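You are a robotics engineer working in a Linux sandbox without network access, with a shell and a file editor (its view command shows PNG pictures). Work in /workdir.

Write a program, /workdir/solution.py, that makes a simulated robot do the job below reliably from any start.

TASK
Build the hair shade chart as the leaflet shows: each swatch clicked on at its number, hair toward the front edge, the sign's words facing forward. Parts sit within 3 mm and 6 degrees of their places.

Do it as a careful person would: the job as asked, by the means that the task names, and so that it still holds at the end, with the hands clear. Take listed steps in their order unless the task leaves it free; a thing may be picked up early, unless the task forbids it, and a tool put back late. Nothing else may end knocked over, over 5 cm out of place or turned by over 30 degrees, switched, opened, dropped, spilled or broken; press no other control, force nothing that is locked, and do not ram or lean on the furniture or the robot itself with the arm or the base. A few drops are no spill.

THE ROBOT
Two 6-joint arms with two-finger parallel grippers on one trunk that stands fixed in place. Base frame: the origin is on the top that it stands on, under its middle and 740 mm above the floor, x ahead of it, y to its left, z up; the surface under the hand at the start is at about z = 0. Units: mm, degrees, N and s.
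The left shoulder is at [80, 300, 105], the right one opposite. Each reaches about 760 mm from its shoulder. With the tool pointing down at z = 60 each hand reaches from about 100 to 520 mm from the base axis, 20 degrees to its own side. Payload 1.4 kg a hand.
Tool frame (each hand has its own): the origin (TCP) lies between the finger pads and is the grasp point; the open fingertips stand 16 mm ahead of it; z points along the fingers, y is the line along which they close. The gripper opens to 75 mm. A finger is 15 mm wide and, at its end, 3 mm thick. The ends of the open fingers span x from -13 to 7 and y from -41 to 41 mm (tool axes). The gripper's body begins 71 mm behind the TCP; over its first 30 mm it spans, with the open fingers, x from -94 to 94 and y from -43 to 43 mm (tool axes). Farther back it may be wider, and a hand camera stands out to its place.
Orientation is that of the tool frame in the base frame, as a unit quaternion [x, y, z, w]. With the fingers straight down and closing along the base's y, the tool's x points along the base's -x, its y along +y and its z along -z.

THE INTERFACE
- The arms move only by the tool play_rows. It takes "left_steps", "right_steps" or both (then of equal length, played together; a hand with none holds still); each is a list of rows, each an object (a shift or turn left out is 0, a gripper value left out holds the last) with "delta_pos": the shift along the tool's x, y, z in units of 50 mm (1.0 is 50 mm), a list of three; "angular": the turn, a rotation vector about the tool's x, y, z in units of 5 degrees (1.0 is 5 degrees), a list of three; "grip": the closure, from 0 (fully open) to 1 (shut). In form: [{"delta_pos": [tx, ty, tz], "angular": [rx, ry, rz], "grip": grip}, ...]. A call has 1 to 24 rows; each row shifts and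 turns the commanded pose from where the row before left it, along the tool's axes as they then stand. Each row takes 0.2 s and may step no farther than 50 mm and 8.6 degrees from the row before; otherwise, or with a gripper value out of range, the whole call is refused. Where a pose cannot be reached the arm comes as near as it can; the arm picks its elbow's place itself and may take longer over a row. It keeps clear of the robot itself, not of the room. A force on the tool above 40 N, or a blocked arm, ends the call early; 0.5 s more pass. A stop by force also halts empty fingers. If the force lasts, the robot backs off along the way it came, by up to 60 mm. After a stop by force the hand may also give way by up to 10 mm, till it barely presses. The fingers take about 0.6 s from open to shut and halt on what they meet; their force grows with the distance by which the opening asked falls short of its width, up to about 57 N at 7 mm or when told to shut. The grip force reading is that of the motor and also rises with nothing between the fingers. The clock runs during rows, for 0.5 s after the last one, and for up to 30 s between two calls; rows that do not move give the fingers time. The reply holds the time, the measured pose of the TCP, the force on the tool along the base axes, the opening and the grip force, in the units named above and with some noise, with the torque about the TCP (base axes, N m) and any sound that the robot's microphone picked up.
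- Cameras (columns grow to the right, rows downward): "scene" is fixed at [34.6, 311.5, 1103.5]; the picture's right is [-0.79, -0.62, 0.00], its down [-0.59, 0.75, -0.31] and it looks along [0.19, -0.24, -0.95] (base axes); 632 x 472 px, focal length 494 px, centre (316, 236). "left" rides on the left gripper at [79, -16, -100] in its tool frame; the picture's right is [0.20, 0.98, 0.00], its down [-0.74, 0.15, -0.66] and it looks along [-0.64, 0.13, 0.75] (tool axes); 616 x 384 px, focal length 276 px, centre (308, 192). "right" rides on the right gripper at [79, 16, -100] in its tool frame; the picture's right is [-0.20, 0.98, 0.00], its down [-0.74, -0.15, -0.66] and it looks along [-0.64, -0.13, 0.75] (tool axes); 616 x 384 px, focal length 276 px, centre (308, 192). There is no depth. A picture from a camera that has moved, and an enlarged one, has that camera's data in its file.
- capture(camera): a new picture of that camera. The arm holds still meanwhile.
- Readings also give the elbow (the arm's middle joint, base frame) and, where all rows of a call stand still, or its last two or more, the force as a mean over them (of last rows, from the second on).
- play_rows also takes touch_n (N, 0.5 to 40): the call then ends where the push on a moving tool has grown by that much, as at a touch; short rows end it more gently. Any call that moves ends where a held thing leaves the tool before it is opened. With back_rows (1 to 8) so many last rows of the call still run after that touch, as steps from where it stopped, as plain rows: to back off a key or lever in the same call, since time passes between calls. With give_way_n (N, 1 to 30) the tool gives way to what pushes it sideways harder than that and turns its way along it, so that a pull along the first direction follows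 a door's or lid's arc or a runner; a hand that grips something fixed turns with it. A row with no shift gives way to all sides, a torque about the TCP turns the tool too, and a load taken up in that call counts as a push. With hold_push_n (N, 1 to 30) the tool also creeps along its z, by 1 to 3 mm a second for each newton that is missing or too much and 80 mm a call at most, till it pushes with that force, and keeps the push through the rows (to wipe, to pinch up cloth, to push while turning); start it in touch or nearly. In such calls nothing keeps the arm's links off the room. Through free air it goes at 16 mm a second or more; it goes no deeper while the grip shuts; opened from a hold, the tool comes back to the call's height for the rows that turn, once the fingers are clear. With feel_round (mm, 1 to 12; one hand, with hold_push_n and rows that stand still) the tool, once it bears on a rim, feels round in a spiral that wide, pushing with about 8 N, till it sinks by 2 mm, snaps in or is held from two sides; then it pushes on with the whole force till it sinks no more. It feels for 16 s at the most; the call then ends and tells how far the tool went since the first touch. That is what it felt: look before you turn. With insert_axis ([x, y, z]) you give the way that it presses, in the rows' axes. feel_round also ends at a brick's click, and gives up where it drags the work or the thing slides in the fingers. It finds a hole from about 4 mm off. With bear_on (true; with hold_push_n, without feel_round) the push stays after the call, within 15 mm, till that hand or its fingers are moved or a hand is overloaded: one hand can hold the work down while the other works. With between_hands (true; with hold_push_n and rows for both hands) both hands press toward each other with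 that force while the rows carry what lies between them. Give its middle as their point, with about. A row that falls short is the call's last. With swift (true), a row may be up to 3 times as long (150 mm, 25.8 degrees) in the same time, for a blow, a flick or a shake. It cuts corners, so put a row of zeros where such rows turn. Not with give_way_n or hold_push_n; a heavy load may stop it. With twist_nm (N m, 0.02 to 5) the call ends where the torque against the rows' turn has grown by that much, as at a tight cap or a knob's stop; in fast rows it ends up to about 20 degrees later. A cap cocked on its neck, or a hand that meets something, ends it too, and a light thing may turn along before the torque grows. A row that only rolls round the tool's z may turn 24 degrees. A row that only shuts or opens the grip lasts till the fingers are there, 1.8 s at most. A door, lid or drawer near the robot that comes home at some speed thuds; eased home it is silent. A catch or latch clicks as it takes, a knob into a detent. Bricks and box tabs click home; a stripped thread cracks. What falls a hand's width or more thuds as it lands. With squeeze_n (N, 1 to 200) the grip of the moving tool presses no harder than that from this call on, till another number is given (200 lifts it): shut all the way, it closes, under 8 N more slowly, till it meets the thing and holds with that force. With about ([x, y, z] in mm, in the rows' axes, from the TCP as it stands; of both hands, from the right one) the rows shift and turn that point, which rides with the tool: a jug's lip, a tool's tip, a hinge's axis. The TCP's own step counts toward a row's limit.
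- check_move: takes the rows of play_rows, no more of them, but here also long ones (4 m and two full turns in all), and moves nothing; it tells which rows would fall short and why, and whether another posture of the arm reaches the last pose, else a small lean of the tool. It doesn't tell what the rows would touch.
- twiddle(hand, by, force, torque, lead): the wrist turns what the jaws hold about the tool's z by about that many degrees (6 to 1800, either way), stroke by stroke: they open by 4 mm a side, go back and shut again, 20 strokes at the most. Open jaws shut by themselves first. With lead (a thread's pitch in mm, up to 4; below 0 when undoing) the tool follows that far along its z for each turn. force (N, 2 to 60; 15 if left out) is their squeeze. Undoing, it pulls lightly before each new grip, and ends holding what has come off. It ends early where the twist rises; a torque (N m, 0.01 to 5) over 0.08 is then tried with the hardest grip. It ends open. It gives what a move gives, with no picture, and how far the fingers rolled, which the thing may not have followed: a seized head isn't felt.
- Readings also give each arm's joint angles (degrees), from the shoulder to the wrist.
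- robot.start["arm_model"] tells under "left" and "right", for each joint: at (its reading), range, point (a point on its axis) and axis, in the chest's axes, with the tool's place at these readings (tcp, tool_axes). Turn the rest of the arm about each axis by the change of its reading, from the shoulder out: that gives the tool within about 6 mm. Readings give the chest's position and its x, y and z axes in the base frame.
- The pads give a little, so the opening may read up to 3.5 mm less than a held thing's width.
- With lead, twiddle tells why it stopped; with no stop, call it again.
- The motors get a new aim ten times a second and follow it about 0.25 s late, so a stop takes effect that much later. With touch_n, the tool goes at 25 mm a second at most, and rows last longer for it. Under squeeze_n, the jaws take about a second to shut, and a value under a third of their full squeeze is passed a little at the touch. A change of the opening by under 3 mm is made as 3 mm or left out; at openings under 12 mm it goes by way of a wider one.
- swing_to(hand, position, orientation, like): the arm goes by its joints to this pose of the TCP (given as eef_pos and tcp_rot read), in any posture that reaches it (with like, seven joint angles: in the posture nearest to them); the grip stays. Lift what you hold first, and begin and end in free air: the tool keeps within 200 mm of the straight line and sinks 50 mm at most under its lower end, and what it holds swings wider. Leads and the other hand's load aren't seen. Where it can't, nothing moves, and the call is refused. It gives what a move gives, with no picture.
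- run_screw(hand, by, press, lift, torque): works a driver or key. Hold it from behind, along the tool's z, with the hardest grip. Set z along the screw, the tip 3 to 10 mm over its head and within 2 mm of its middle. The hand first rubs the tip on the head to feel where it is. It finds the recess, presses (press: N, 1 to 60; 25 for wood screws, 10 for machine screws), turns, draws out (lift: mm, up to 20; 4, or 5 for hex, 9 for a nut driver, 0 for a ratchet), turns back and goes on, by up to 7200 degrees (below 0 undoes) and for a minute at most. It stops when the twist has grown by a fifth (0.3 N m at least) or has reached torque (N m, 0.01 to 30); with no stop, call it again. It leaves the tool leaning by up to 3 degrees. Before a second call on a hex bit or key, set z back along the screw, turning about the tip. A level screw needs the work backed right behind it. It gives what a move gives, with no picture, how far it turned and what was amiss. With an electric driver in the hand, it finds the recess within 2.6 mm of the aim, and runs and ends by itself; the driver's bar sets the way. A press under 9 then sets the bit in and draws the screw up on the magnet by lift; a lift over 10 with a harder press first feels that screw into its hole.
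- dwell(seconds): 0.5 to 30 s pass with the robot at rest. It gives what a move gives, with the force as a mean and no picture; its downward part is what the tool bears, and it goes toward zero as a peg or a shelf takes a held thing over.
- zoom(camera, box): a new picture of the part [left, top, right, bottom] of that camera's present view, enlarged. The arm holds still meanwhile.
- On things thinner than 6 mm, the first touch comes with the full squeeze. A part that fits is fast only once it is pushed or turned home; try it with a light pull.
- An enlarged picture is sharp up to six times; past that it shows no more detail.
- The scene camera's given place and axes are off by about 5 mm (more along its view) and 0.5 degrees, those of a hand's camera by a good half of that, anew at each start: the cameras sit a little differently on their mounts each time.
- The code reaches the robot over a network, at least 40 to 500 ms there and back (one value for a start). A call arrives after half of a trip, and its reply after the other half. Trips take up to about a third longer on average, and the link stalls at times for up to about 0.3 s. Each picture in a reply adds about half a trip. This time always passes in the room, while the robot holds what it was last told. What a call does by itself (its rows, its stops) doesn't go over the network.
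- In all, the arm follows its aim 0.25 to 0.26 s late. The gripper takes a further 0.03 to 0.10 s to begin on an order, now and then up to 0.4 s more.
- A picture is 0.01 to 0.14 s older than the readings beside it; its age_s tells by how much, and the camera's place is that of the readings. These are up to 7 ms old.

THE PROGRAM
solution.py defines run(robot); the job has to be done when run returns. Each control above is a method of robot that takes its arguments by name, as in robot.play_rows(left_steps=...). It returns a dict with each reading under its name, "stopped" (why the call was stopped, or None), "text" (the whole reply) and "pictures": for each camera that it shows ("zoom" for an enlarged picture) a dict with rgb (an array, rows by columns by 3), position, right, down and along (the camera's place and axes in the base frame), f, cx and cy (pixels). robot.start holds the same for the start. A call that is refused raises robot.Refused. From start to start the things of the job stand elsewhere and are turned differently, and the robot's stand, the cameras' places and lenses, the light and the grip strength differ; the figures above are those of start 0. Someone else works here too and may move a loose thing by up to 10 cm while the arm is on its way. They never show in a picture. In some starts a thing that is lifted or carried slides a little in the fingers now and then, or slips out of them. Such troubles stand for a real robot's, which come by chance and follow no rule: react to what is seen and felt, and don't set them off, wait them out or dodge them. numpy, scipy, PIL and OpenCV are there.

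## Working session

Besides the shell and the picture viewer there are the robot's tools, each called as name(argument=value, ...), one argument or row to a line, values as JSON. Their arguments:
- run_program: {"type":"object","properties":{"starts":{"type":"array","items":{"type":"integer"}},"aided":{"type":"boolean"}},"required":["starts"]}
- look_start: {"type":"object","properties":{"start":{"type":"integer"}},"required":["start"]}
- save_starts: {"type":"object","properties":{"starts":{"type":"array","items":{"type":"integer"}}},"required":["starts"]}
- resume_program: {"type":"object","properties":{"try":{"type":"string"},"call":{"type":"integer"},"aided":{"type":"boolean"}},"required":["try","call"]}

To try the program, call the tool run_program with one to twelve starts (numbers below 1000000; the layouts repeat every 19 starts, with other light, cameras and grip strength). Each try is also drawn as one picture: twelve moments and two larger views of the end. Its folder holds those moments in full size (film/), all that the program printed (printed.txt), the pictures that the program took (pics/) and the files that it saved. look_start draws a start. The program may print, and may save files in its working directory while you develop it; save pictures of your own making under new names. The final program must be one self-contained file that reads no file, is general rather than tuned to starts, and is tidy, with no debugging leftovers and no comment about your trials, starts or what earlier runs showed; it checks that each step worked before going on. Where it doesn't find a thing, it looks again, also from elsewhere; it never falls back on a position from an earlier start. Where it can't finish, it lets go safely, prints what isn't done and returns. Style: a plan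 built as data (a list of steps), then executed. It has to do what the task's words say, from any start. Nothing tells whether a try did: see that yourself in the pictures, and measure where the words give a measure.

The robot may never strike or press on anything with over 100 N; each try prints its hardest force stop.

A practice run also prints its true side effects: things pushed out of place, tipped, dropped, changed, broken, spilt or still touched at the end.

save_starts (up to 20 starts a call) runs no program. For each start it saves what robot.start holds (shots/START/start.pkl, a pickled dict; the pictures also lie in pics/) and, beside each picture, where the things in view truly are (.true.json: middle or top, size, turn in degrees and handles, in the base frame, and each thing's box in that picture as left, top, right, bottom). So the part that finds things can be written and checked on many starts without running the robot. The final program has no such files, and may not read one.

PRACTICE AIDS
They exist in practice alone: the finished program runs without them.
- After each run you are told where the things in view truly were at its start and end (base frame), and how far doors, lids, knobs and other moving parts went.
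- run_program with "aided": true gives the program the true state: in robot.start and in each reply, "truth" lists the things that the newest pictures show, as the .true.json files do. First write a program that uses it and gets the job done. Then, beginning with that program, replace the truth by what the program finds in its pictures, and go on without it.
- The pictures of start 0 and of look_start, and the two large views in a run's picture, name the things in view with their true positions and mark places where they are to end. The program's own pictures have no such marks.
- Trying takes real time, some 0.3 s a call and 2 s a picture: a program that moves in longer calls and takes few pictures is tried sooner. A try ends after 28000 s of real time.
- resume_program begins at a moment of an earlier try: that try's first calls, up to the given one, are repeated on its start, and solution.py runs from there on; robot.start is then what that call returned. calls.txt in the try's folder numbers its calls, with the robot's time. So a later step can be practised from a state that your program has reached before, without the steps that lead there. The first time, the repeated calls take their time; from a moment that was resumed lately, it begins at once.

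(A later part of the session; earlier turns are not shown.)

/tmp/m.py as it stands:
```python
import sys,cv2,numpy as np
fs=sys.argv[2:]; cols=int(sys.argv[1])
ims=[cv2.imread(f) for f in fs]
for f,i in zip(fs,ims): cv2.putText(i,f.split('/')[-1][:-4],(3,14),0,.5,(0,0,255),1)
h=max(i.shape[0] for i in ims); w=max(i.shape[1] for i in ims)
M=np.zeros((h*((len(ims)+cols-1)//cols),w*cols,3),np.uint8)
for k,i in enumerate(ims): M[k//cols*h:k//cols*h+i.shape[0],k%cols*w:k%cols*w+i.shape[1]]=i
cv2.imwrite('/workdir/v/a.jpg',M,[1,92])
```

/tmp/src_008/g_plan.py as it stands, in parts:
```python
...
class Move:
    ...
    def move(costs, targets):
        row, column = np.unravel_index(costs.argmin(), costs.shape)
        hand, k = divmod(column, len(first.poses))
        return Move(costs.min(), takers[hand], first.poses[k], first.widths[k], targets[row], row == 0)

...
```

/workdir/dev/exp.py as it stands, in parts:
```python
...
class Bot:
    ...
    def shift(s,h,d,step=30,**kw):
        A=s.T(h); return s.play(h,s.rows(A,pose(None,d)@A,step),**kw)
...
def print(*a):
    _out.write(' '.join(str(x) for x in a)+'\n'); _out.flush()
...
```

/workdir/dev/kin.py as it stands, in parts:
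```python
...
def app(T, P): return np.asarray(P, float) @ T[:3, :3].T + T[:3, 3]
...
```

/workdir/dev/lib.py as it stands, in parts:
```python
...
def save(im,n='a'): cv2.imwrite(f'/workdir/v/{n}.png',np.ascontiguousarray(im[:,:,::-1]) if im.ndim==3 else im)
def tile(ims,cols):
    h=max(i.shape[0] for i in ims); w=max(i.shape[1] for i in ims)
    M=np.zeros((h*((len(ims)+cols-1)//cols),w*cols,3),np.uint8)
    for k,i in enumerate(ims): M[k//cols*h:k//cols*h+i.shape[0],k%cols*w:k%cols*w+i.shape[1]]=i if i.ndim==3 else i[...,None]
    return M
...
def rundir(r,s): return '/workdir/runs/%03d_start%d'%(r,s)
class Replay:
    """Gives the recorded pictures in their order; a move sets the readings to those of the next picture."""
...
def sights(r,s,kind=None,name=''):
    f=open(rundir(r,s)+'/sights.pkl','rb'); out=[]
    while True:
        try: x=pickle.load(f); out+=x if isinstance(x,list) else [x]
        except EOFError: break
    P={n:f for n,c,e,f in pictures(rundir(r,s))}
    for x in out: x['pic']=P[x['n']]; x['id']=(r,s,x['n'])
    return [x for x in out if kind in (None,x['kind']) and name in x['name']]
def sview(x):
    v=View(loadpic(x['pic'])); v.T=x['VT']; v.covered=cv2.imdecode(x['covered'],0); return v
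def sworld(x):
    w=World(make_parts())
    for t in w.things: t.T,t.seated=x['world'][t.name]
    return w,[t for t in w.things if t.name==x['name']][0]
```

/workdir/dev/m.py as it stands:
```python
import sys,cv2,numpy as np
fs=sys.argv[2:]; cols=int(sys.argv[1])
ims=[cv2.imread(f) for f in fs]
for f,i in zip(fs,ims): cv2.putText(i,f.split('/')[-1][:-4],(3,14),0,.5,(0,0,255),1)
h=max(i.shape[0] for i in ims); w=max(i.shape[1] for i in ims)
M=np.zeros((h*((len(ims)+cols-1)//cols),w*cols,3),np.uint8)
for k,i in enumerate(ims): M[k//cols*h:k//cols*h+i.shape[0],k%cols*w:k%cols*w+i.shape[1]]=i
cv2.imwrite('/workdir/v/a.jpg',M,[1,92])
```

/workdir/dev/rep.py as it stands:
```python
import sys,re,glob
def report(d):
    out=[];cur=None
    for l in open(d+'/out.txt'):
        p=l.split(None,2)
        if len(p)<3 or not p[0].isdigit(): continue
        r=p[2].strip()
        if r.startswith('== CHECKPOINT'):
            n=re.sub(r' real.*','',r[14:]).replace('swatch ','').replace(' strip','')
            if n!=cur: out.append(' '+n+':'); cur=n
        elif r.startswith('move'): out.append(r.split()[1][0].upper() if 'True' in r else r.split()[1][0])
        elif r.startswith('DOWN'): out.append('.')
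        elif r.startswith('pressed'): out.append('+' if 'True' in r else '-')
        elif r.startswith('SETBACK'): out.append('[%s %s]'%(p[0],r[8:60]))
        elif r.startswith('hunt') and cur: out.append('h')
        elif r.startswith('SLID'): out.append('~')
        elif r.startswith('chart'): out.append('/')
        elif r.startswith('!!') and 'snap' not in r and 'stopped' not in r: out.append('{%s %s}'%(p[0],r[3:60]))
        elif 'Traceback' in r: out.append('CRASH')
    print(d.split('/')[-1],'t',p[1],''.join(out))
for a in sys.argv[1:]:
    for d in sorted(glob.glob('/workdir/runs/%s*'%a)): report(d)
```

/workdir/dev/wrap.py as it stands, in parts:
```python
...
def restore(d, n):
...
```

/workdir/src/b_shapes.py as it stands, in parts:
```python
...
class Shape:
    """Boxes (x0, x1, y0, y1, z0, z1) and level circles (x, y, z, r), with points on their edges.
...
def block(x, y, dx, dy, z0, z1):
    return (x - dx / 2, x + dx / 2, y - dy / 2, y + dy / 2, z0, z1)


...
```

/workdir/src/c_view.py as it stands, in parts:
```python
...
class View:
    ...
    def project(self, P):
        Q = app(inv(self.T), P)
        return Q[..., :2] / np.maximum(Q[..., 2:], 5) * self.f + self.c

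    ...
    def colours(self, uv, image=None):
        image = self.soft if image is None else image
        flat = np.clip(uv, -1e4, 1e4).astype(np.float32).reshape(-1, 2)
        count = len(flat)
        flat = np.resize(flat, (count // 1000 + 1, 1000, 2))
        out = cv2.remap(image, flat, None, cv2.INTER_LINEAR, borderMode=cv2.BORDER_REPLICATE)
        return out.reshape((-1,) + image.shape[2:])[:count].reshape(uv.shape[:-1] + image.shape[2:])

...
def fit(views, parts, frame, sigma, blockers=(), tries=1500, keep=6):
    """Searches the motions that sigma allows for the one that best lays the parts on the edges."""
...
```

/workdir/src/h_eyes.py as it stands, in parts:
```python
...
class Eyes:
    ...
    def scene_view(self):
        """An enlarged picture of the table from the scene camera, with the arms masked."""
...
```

```bash
cd /workdir; python dev/rep.py 027 | cut -c1-1500; grep 'CYCLE\|DROPPED\|hunt sign\|SETBACK\| move\|width\|DOWN\|RESULT\|CHECKP\|Trace' runs/027_start102/out.txt | cut -c1-170 | head -130
```

```text
027_start102 t 3956 / sign:r../L/hr........[819 it does not go in]/hr../L/h 7.0:Lh[922 it is not where it seemed to be]/hhhhhhhhhhhhhh[991 it is not to be seen]/hhhhhhhhhhhhhh[1059 it is not to be seen]/hh 10.0:hhhhhhhhhhhh[1127 it is not to be seen]/hhhhhhhhhhhhhh[1195 it is not to be seen]/hhhhhhhhhhhhhh[1263 it is not to be seen]/hh sign:rr../hhL/hr../L/hhhhhhhhhhhhhhh[1486 no hand can take it]/hhhr../hhL/hhr../hL/hhr../h
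668 1329   hunt sign [ 418.13 -251.06 8. ] 0 90 [0.48 0.72 1.17 0.28]
670 1345 == CHECKPOINT sign real 52 cpu 8 rss 364
670 1345  move right 1.59 False  [ 320.34 -131.94 123.14] -44 73 grip [-0.95 0.32 0. ] [ 5.5 -25. 31. ]
676 1376   width 60.8
686 1395   width 2.7
697 1432   DOWN [[-0.25 0.84 33.12] [-0.4 0.85 33.05]] [ 0.2 -0.3 -1.1]
699 1438   DOWN [[-0.96 -0.33 1.24] [-1.4 -0.32 -0.14]] [0.5 1. 2.5]
702 1441   RESULT sign [-0.18 -1.11 -0.08 -0.05 -0.41 0.21]
718 1466 CYCLE 0 True
718 1466 == CHECKPOINT sign real 316 cpu 35 rss 439
718 1466  move left 1.26 True  [463.98 77.83 32. ] -1 0 grip [ 0. -0.5 -0.87] [ 0. 45. 52.]
723 1475   width 2.7
726 1482 DROPPED 0 0.3582751372901797 [ 400.49 -129.99 72.98] [ 0.09 -0.05 0.99]
742 1497   hunt sign [ 391.74 -127.81 16.93] 3 96 [0.54 0.65 1.55 0.31]
744 1521 == CHECKPOINT sign real 399 cpu 51 rss 566
744 1521  move right 1.48 False  [ 318.36 -132.47 123.14] 74 73 grip [ 1. -0. 0.] [-5.5 0. 31. ]
750 1552   width 61.2
761 1574   width 2.9
775 1621   DOWN [[ 4.75 -7.18 64.6 ] [ 4.98 -7.38 55.85]] [-1.4 0.3 5.8]
782 1651   DOWN [[ 2.18 -6.93 64.63] [ 2.49 -7.14 55.78]] [-1.5 0.6 5.9]
788 1678   DOWN [[ 7.35 -7.2 62.85] [ 7.84 -7.37 55.12]] [-2. 0.7 3.6]
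795 1708   DOWN [[-1.04 -6.5 62.93] [-2.01 -6.65 54.96]] [-1. 1.2 6.2]
801 1735   DOWN [[ 3.36 -4.77 63.24] [ 3.53 -4.96 54.87]] [-1.1 0.9 5.3]
807 1762   DOWN [[ 1.68 -10.66 63.79] [ 1.33 -10.85 55.03]] [0.2 1. 5.5]
813 1789   DOWN [[ 8.55 -7.08 63.29] [ 8.09 -7.24 55.08]] [0.9 0.5 6.4]
819 1817   DOWN [[ 0.07 -8.13 63.09] [ 0.12 -8.33 54.41]] [0.3 0.1 5.5]
819 1817 SETBACK it does not go in
842 1847   hunt sign [ 349.51 -223.11 8. ] 160 90 [0.47 0.69 1.18 0.25]
844 1868 == CHECKPOINT sign real 1152 cpu 91 rss 625
844 1868  move right 1.57 False  [ 320.34 -131.94 123.14] -44 73 grip [-0.95 0.32 0. ] [ 5.5 -25. 31. ]
850 1899   width 60.8
860 1917   width 2.9
871 1954   DOWN [[-0.83 -0.03 32.31] [-0.45 -0.04 32.16]] [1.6 0.1 0.6]
873 1960   DOWN [[ 0.74 -0.94 3.6 ] [ 0.13 -0.93 2.14]] [ 0.9 -0.3 3.5]
876 1963   RESULT sign [ 0.04 -0. 0.01 -0. -0.35 0.21]
892 1988 CYCLE 1 True
892 1988 == CHECKPOINT sign real 1376 cpu 118 rss 625
892 1988  move left 1.92 True  [464.04 77.94 32. ] -1 0 grip [ 0. -0.66 -0.75] [ 0. 45. 52.]
897 1998   width 2.7
900 2005 DROPPED 1 0.6653245874281547 [420.99 -24.71 91.83] [-0.09 -0.09 0.99]
917 2021   hunt sign [388.09 212.41 16. ] 88 0 [ 0.39 0.61 0. -0.41]
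919 2043 == CHECKPOINT swatch 7.0 real 1475 cpu 132 rss 625
919 2043  move left 0.28 True  [411.99 52.98 20.2 ] -1 0 grip [ 0.13 0. -0.99] [-4. 0. 9.5]
922 2047 SETBACK it is not where it seemed to be
937 2067   hunt sign [355.62 -35.17 15.63] -178 76 [0.47 0.86 0.86 0.11]
939 2097 == CHECKPOINT swatch 7.0 real 1568 cpu 160 rss 639
991 2198 SETBACK it is not to be seen
1007 2246 == CHECKPOINT swatch 7.0 real 1819 cpu 247 rss 697
1059 2348 SETBACK it is not to be seen
1075 2396 == CHECKPOINT swatch 10.0 real 2082 cpu 335 rss 698
1127 2499 SETBACK it is not to be seen
1143 2547 == CHECKPOINT swatch 10.0 real 2335 cpu 423 rss 698
1195 2650 SETBACK it is not to be seen
1211 2697 == CHECKPOINT swatch 10.0 real 2577 cpu 511 rss 698
1263 2798 SETBACK it is not to be seen
1279 2845 == CHECKPOINT sign real 2817 cpu 596 rss 698
1279 2845  move right 1.56 False  [ 320.34 -131.94 123.14] -44 73 grip [-0.98 0.2 0. ] [ 5.5 -50. 31. ]
1282 2870 == CHECKPOINT sign real 2858 cpu 616 rss 698
1282 2870  move right 1.59 False  [ 320.34 -131.94 123.14] -44 73 grip [-0.98 0.2 0. ] [ 5.5 -50. 31. ]
1287 2899   width 61.4
1297 2918   width 2.9
1310 2960   DOWN [[-0.01 -0.15 32.19] [-0.05 -0.14 32.12]] [ 0.7 -0.6 -1.4]
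1312 2966   DOWN [[ 0.19 -0.46 -0.05] [ 0.32 -0.46 -0.63]] [-0.8 -0.3 -0.6]
1315 2969   RESULT sign [-0.11 -1.21 -0.09 -0.08 -0.21 0.05]
1331 3000 CYCLE 2 True
1331 3000 == CHECKPOINT sign real 3112 cpu 650 rss 698
1331 3000  move left 1.43 True  [463.6 77.63 32. ] -1 0 grip [ 0. -0.5 -0.87] [ 0. 45. 52.]
1336 3010   width 2.7
1339 3018 DROPPED 2 0.10091172890374361 [ 383.3 -218.19 57.19] [ 0.09 -0.01 1. ]
1356 3034   hunt sign [ 369.5 -205. 7.96] -16 90 [0.48 0.71 1.2 0.29]
1358 3051 == CHECKPOINT sign real 3185 cpu 661 rss 698
1358 3051  move right 1.37 False  [ 320.34 -131.94 123.14] -44 73 grip [-0.95 0.32 0. ] [ 5.5 -25. 31. ]
1364 3085   width 60.8
1374 3103   width 2.9
1386 3143   DOWN [[-0.52 1.05 32.41] [-0.4 1.05 32.68]] [-0.8 0. -0.9]
1388 3149   DOWN [[-0.04 -0.21 -0.41] [-0.06 -0.21 -0.89]] [-0.1 0.6 0.5]
1391 3152   RESULT sign [ 0.14 -1.34 -0.1 -0.04 -0.18 0.15]
1407 3176 CYCLE 3 True
1407 3176 == CHECKPOINT sign real 3421 cpu 690 rss 698
1407 3176  move left 1.89 True  [463.56 77.56 32. ] -1 0 grip [ 0. -0.66 -0.75] [ 0. 45. 52.]
1412 3187   width 2.7
1415 3194 DROPPED 3 0.6640546129960707 [420.61 -25.39 91.75] [-0.09 -0.09 0.99]
1432 3210   hunt sign [ 664.11 -173.18 0.32] 76 9 [ 0.46 0.77 0. -0.42]
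1434 3231 == CHECKPOINT sign real 3509 cpu 704 rss 698
1442 3235   hunt sign [ 532.93 -330.69 28.01] 0 115 [ 0.43 0.36 0.55 -0.59]
1453 3259   hunt sign [ 111.33 -286.86 -0.66] 180 60 [ 0.43 0.49 0.53 -0.46]
1459 3274   hunt sign [ 615.93 -442.77 2.34] -180 90 [ 0.39 0.4 0.78 -0.32]
1468 3296   hunt sign [541.58 383.06 28.01] 0 115 [ 0.38 0.39 1.01 -0.38]
1479 3336   hunt sign [382.5 170.17 18. ] 90 90 [ 0.29 0.86 0.2 -0.4 ]
1486 3362   hunt sign [646.81 473.39 -0. ] 180 0 [0.4 0.54 0.96 0.02]
1486 3362 SETBACK no hand can take it
1500 3404   hunt sign [353.96 -38.09 18.89] -179 75 [0.48 0.89 0.95 0.19]
1502 3443 == CHECKPOINT sign real 3924 cpu 865 rss 698
1502 3443  move right 1.51 False  [ 320.34 -131.94 123.14] -44 73 grip [-0.97 0.26 0. ] [ 5.5 -25. 31. ]
1508 3477   width 61.2
1518 3496   width 2.7
1530 3534   DOWN [[-0.37 2.02 28.73] [-0.32 2.01 30.11]] [ 0.1 0.6 -1.1]
1532 3540   DOWN [[ 0.26 -0.09 1.3 ] [-0.17 -0.08 0.23]] [0.6 0.2 1.7]
1535 3543   RESULT sign [ 0.14 -0. 0. -0. -0.12 0.23]
1551 3574 CYCLE 4 True
1551 3574 == CHECKPOINT sign real 4207 cpu 901 rss 703
1551 3574  move left 1.43 True  [463.59 77.75 32. ] -1 0 grip [ 0. -0.5 -0.87] [ 0. 45. 52.]
1556 3584   width 2.9
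1559 3592 DROPPED 4 0.2182820164073398 [ 391.08 -177.98 64.39] [ 0.09 -0.03 1. ]
1576 3608   hunt sign [ 308.57 -165.04 7.94] 165 90 [0.48 0.73 1.2 0.3 ]
1578 3632 == CHECKPOINT sign real 4303 cpu 919 rss 703
1578 3632  move right 1.37 False  [ 320.34 -131.94 123.14] -44 73 grip [-0.95 0.32 0. ] [ 5.5 -25. 31. ]
1584 3664   width 60.8
1594 3682   width 2.9
1606 3720   DOWN [[ 0.05 0.86 28.86] [ 0.17 0.86 30.33]] [ 0. 0.6 -1.1]
1608 3726   DOWN [[ 0.6 -0.1 0.42] [ 0.23 -0.09 0.31]] [0.3 0.6 1.5]
1611 3729   RESULT sign [ 0.14 -0. -0.02 -0.01 -0.1 0.3 ]
1627 3760 CYCLE 5 True
1627 3760 == CHECKPOINT sign real 4589 cpu 953 rss 703
1627 3760  move left 1.88 True  [463.59 77.73 32. ] -1 0 grip [ 0. -0.66 -0.75] [ 0. 45. 52.]
1632 3772   width 2.7
1635 3779 DROPPED 5 0.2963285142808029 [ 396.25 -151.24 69.18] [-0.09 -0.04 1. ]
1652 3795   hunt sign [ 340.97 -160.21 7.9 ] 178 90 [0.48 0.74 1.18 0.31]
1654 3820 == CHECKPOINT sign real 4686 cpu 971 rss 703
1654 3820  move right 1.36 False  [ 320.34 -131.94 123.14] -44 73 grip [-0.95 0.32 0. ] [ 5.5 -25. 31. ]
1660 3855   width 60.8
1670 3874   width 2.9
1683 3915   DOWN [[-0.23 0.42 29.71] [-0.48 0.42 30.79]] [ 1.1 1.2 -1.4]
1685 3921   DOWN [[ 0.31 0.66 -0.52] [-0.46 0.68 -0.11]] [-0.1 0.6 1.8]
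1688 3924   RESULT sign [ 0.15 -0.02 -0.05 -0.03 -0.17 0.32]
1704 3956 CYCLE 6 True
```

```bash
cd /workdir && awk '$1>=744 && $1<=783' runs/027_start102/out.txt | cut -c1-200; python dev/m.py 3 $(ls runs/027_start102/s07[4-7]*_{lying,held}.jpg | sort | head -9)
```

```text
744 1521 == CHECKPOINT sign real 399 cpu 51 rss 566
744 1521  move right 1.48 False  [ 318.36 -132.47 123.14] 74 73 grip [ 1. -0. 0.] [-5.5 0. 31. ]
747 1544   look right False [-0.72 -4.81 1.93 -0.41 -0.21 -0.08] sigma [1.72 1.69 1.49 0.41 0.42 0.39] 0.5 567
747 1544   lying sign [-0.75 -5.25 1.14 0.61 -5.3 0.22] [0.63 0.73 0.43]
748 1548    settle [ 0.29 -0.72 1.13 0.02 0.11 -0.17] [-0.05 0.01 -0.3 0.32 0.11 0.11] [0. 0. 0. 0. 0. 0.]
750 1552   width 61.2
753 1557   look right False [-1.03 0.78 -1. -0.14 0.48 0.1 ] sigma [1.42 1.42 1.31 0.34 0.35 0.34] 0.68 1155
753 1557   in hand sign [-1.81 0.88 -2.02 -0.11 0.8 0.16] [ 0.59 0.72 -0.1 ]
757 1565   look left False [ 3.06 3.25 -0.42 0.78 -0.07 -0.27] sigma [2.2 2.26 1.9 0.49 0.51 0.54] 0.67 805
757 1565   lying sign [ 0.48 -1.34 5.23 -0.02 0.85 0.1 ] [0.4 0.9 0. ]
758 1569    settle [ 0.49 -0.17 0.6 0.13 0.25 0.02] [-0.17 -0.12 0.06 0.05 -0.43 -0.04] [0. 0. 0. 0. 0. 0.]
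759 1569   look left False [ 0.53 -0. -0.32 0.15 0.05 -0.15] sigma [1.5 1.45 1.38 0.36 0.37 0.37] 0.69 653
759 1569   lying sign [ 0.02 -0.1 0.33 -0.17 -0.08 0.13] [0.41 0.92 0. ]
760 1573    settle [-0.39 2.61 -0.42 -0.39 -0.18 0.36] [0.04 0.17 0.08 0.16 0.3 0.14] [-0.06 -0.04 0.02 0.02 -0.23 -0.01]
761 1574   width 2.9
768 1593   look left True [-0.85 -0.46 0.29 -0.14 -0.04 -0.12] sigma [1.12 1.09 1.11 0.28 0.29 0.28] 0.77 1699
768 1593   in hand sign [-0.19 -0.09 0.14 0.02 -0.12 -0.08] [0.42 0.91 0. ]
769 1597    settle [-0.91 1.7 0.9 -0.27 -0.2 -0.1 ] [-0.01 0.2 -0.5 -0.01 -0.17 0. ] [-0.05 0.02 0.05 0.08 -0.11 0.03]
770 1597   look left True [ 0.42 -0.09 0.57 -0.06 -0.11 0.06] sigma [1.12 1.08 1.1 0.28 0.29 0.28] 0.77 1735
770 1597   in hand sign [-0.11 -0.07 0.09 0.06 -0.09 -0.06] [0.42 0.91 0. ]
770 1597   aim [[-1.65 1.74 -1.41] [-1.87 1.71 -1.13]]
771 1600    settle [-0.6 -0.3 0.69 -0.23 -0.19 -0.15] [-0.01 -0.32 0.39 -0.34 -0.16 -0.06] [-0.05 0.09 -0.24 0.07 -0.17 0.04]
771 1600   aim [[ 0.06 0.57 -1.32] [ 0.01 0.48 -0.68]]
775 1621   DOWN [[ 4.75 -7.18 64.6 ] [ 4.98 -7.38 55.85]] [-1.4 0.3 5.8]
776 1626    settle [-0.95 1.02 0.98 -0.1 -0.18 0.04] [-0. 0.19 -0.51 0.19 -0.18 0.08] [-0.05 -0.06 -0.04 -0.08 -0.22 0.02]
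777 1626   look left True [ 0.1 -0.16 0.27 -0.05 -0.06 0.04] sigma [1.08 1.04 1.07 0.27 0.28 0.27] 0.77 1744
777 1626   in hand sign [-0.12 -0.04 0.1 0.08 -0.11 -0.06] [0.42 0.93 0. ]
777 1626   aim [[-1.38 0.61 -1.94] [-1.11 0.49 -1.14]]
778 1629    settle [ 0.58 0.3 -1.46 0.05 0.18 -0.1 ] [ 0.05 0.12 0.09 -0.16 0.18 -0.07] [-0.05 0.01 -0.34 -0.02 -0.28 0.05]
778 1629   aim [[-0.03 -0.25 2. ] [-0.4 -0.16 1.41]]
782 1651   DOWN [[ 2.18 -6.93 64.63] [ 2.49 -7.14 55.78]] [-1.5 0.6 5.9]
783 1656    settle [-0.77 0.51 1.07 -0.08 -0.07 0.13] [ 0.02 0.07 -0.37 0.2 -0.06 0.18] [-0.03 0.05 -0.31 -0.07 -0.22 0.02]
```

View /workdir/v/a.jpg

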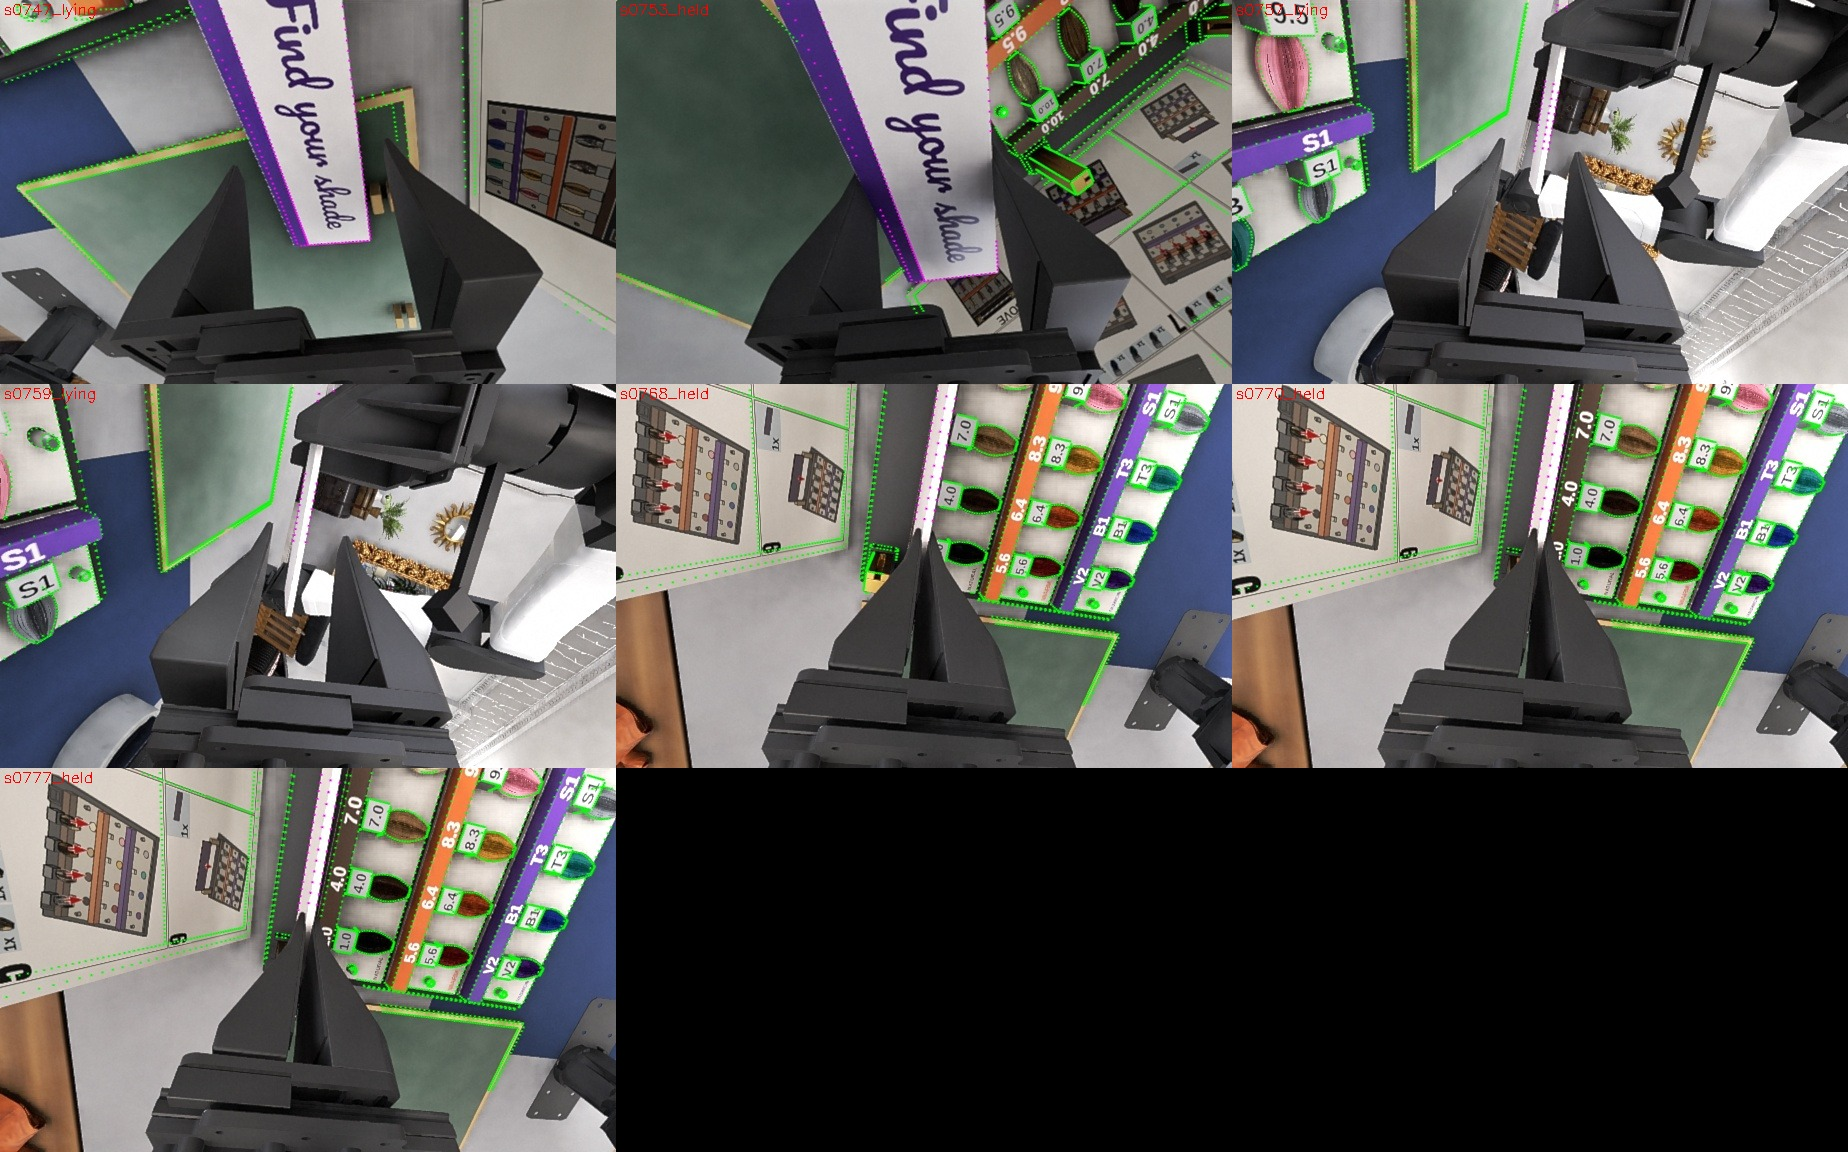

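```bash
cd /workdir && cat > /tmp/a.py <<'EOF'
exec(open('/workdir/dev/lib.py').read())
ims=[]
def face(v,T):
    Z,Y=np.meshgrid(np.arange(68,-6,-1/5),np.arange(102,-102,-1/5),indexing='ij')
    im=v.colours(v.project(app(T,np.stack([-2+0*Z,Y,Z],-1)))).astype(np.uint8).copy()
    cv2.rectangle(im,(30,30),(990,340),(0,255,0),1)
    for z in (9,): cv2.line(im,(30,int((68-z)*5)),(200,int((68-z)*5)),(255,0,0),1)
    return im
plain=Shape([block(0,0,4,192,0,62)],bevel=0.3)
for r,s,after in [(27,102,703),(25,60,0),(25,105,0),(23,112,0)]:
    d=rundir(r,s); cs=[int(os.path.basename(f)[1:5]) for f in glob.glob(d+'/c*.pkl')]; n=min(c for c in cs if c>after)
    b=restore(d,n); w=b.world; t=w.parts[-1]; R=b.link.robot=Replay(d,s,after)
    while R.pics[0][1]!='scene': R.pics.pop(0)
    b.link.state=R.pics[0][2]; v=b.eyes.scene_view(); ims.append(face(v,t.T))
for x in sights(27,102)[:30]:
    if x['n'] in(747,753):
        v=sview(x); w,t=sworld(x); T=t.T if x['kind']=='lying' else x['tool']@x['first']
        f=fit([v],[(plain,T)],T@shift(z=31),(3,4,3,4,4,4),tries=3000); print(f.twist,f.score); ims.append(face(v,f.move@T))
save(tile(ims,2))
EOF
python /tmp/a.py
```

```text
[-9.39  5.21 -1.31 -0.81 -4.33  0.68] 0.8826170258076809
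[-7.85  5.94 -0.02  0.24 -0.2   1.38] 0.8688651644125431
```

View /workdir/v/a.png

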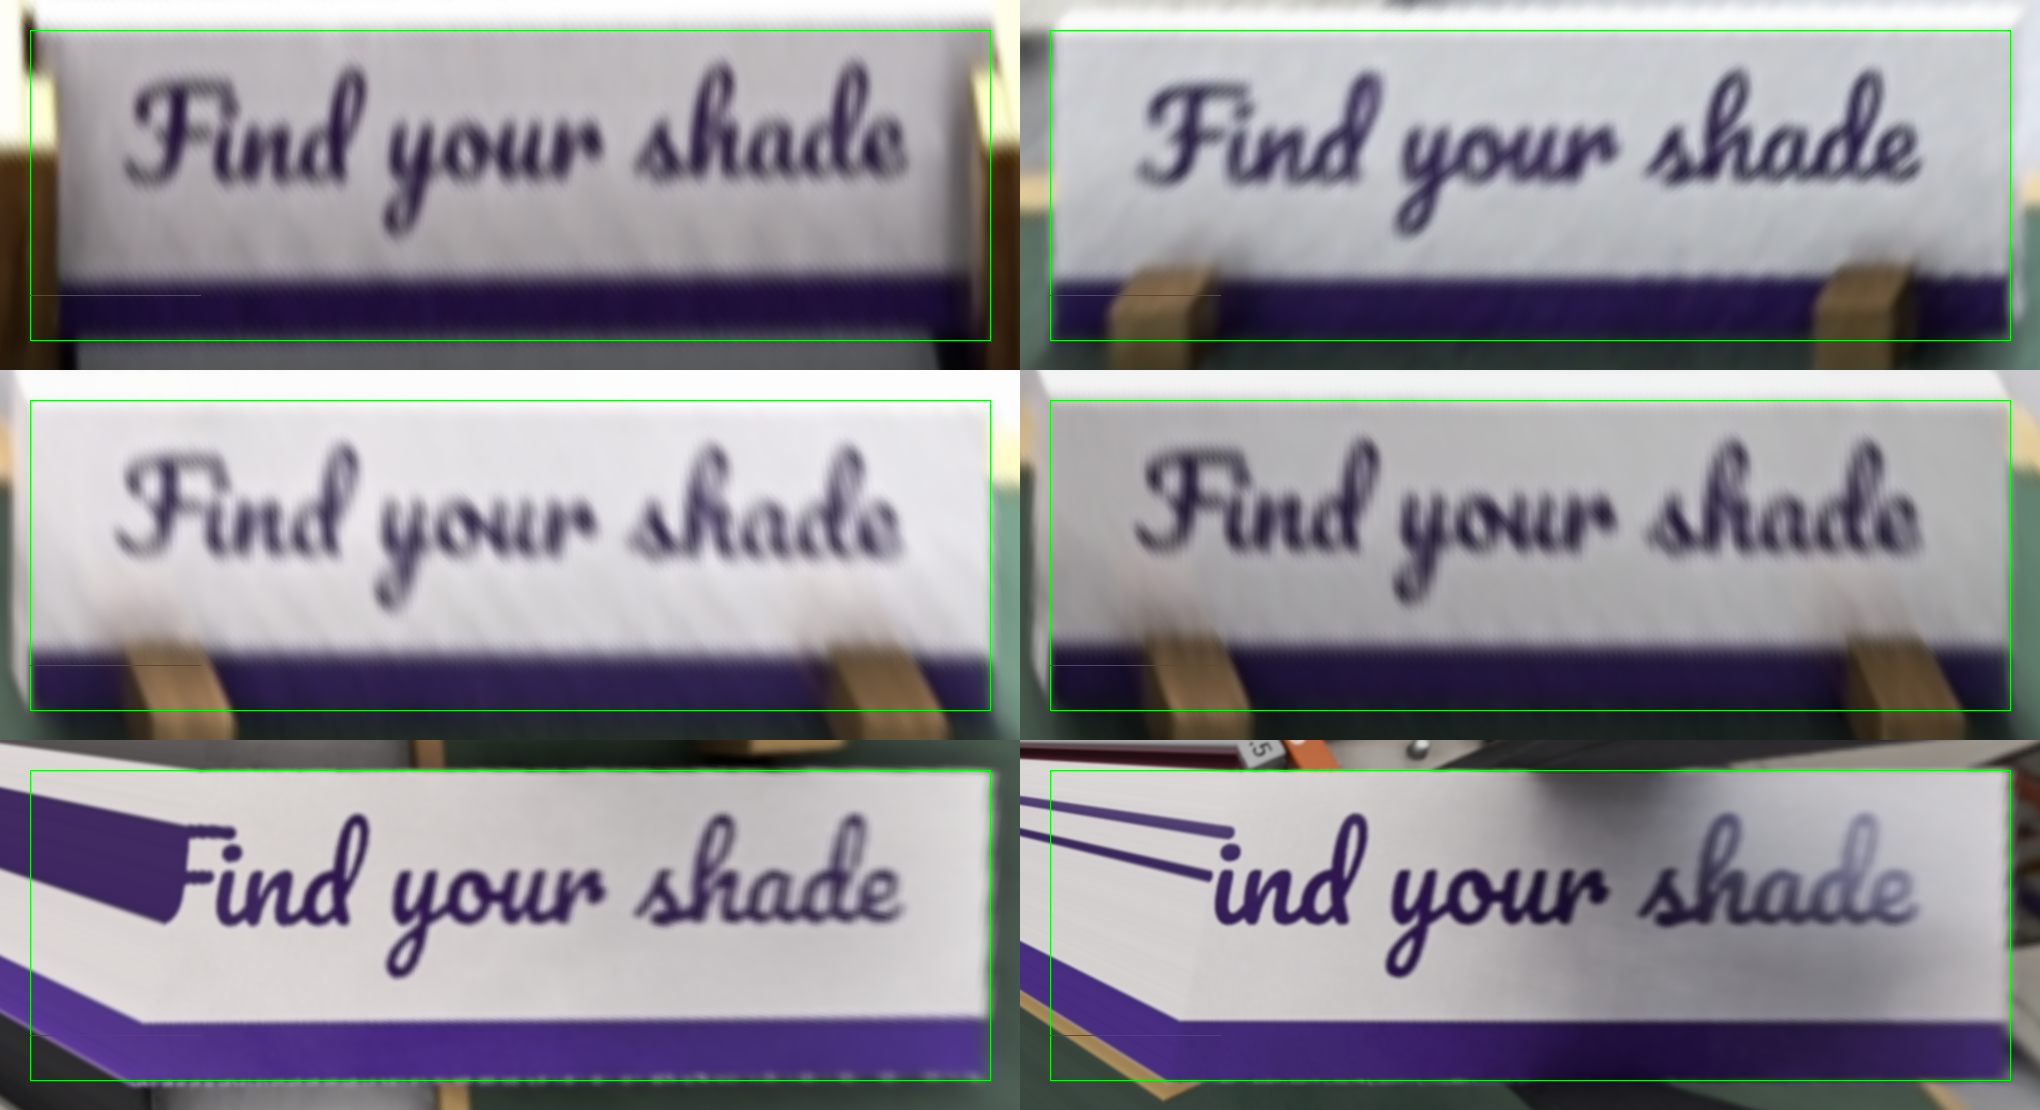

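```bash
cd /workdir && ls && wc -l src/*.py && cat mk.sh && grep -n "class Sign" -A75 src/d_parts.py
```

```text
__pycache__
dev
keep
mk.sh
mont.py
pics
runs
shots
solution.py
src
start0
v
   110 src/a_geom.py
    95 src/b_shapes.py
   290 src/c_view.py
   287 src/d_parts.py
   174 src/e_find.py
   308 src/f_arm.py
   226 src/g_plan.py
   238 src/h_eyes.py
   321 src/i_job.py
  2049 total
#!/bin/bash
# dev build: mk.sh tail.py
cd /workdir; cat src/*.py dev/wrap.py dev/$1 > solution.py; python -m py_compile solution.py
238:class Sign(Thing):
239-    """It goes in one end at a time, the right one first, rubbing to and fro on the post till the slot takes it.
240-
241-    Lying flat, it can only be taken by its edges, and must be passed on to the other hand.
242-    """
243-
244-    proof, disproof, grip_step, rest_fee, berth, beside_holder = 1.4, 0.8, 3.75, 5, 80, None
245-    seat = shift(SOCKET_X, 0, BASE_TOP + SLOT_FOOT)
246-    shape = Shape([block(0, 0, 4, 192, 0, 62)], lines=[([(-2, -95, 9), (-2, 95, 9)], FRONT)], bevel=0.3)
247-    paint = [(PURPLE, facing(grid([-2], [-90, -50, -25, 0, 25, 50, 90], [5]), FRONT)),
248-             (INK, facing(grid([-2], np.linspace(-75, 75, 11), [33]), FRONT)),
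249-             (WHITE, facing(grid([-2], np.linspace(-90, 90, 7), [18, 57]), FRONT)),
250-             (PAPER, facing(grid([2], np.linspace(-90, 90, 7), [6, 31, 56]), BACK))]
251-    pinches = ([((0, y, 52), 0, 4, abs(abs(y) - 45) / 60) for y in range(-60, 61, 15)]
252-               + [((x, y, 31), 2, EDGE_TO_EDGE, abs(y) / 200) for x in (-5.5, 5.5) for y in range(-50, 51, 25)])
253-    middle = np.array([0, 0, 31])
254-
255-    def __init__(self, name):
256-        super().__init__(name)
257-        corners = grid([0], [-96, 96], [0])
258-
259-        def at(y, z, roll, x=0, yaw=0):
260-            return self.seat @ shift(x, y, z) @ turned_about(corners[0], Rz(yaw) @ Rx(roll))
261-
262-        def zigzag(first, last, count, x=0, yaw=0):
263-            return [at(*place, (-1) ** k * x, (-1) ** k * yaw) for k, place in enumerate(np.linspace(first, last, count))]
264-
265-        engage = [*zigzag((10, 42, 8), (-1, 42, 8), 9, x=3), at(-4, 42, 6), *zigzag((-4, 42, 4), (-4, 40, 0), 4, yaw=1.7),
266-                  *zigzag((-3, 39, 0), (2, 36, 0), 4, yaw=1.1), at(0, 34, 0)]
267-        lower = [*zigzag((0, 24, 0), (0, 6, 0), 3, yaw=0.6), at(0, -4, 0)]
268-        self.entry = Entry(at(13, 42, 8), [(engage, 47), (lower, 7)], corners, (1.2, 2), np.array([1.5, 2.5]), in_front=20, speed=0.05)
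269-
270-    @property
271-    def stances(self):
272-        return [np.eye(3)] + [Ry(lean) for lean in (90, -90, 60, 35, -65, -115, 115) if self.blunders]
273-
274-    def refuge(self, width):
275-        if self.beside_holder is None:
276-            self.beside_holder = self.T @ shift(-34)
277-        return self.T if width == EDGE_TO_EDGE else self.beside_holder
278-
279-    def twins(self):
280-        return [np.eye(4), turned_about(self.middle, Rx(180))]
281-
282-    def marks(self, view, T):
283-        """Where only its blank back shows, it has more likely tipped over than spun round."""
284-        words = grid([-2], np.linspace(52, 18, 18), np.linspace(88, -88, 89))[:, [0, 2, 1]]
285-        back = grid([2], np.linspace(-92, 92, 40), np.linspace(4, 58, 12))
286-        unspun = T[1, 1] * view.faces(T, back, BACK)
287-        return 2.6 * view.reads(T, words, FRONT, SIGN_INK) + 1.1 * view.is_blank(T, back, BACK) + 0.1 * unspun
```

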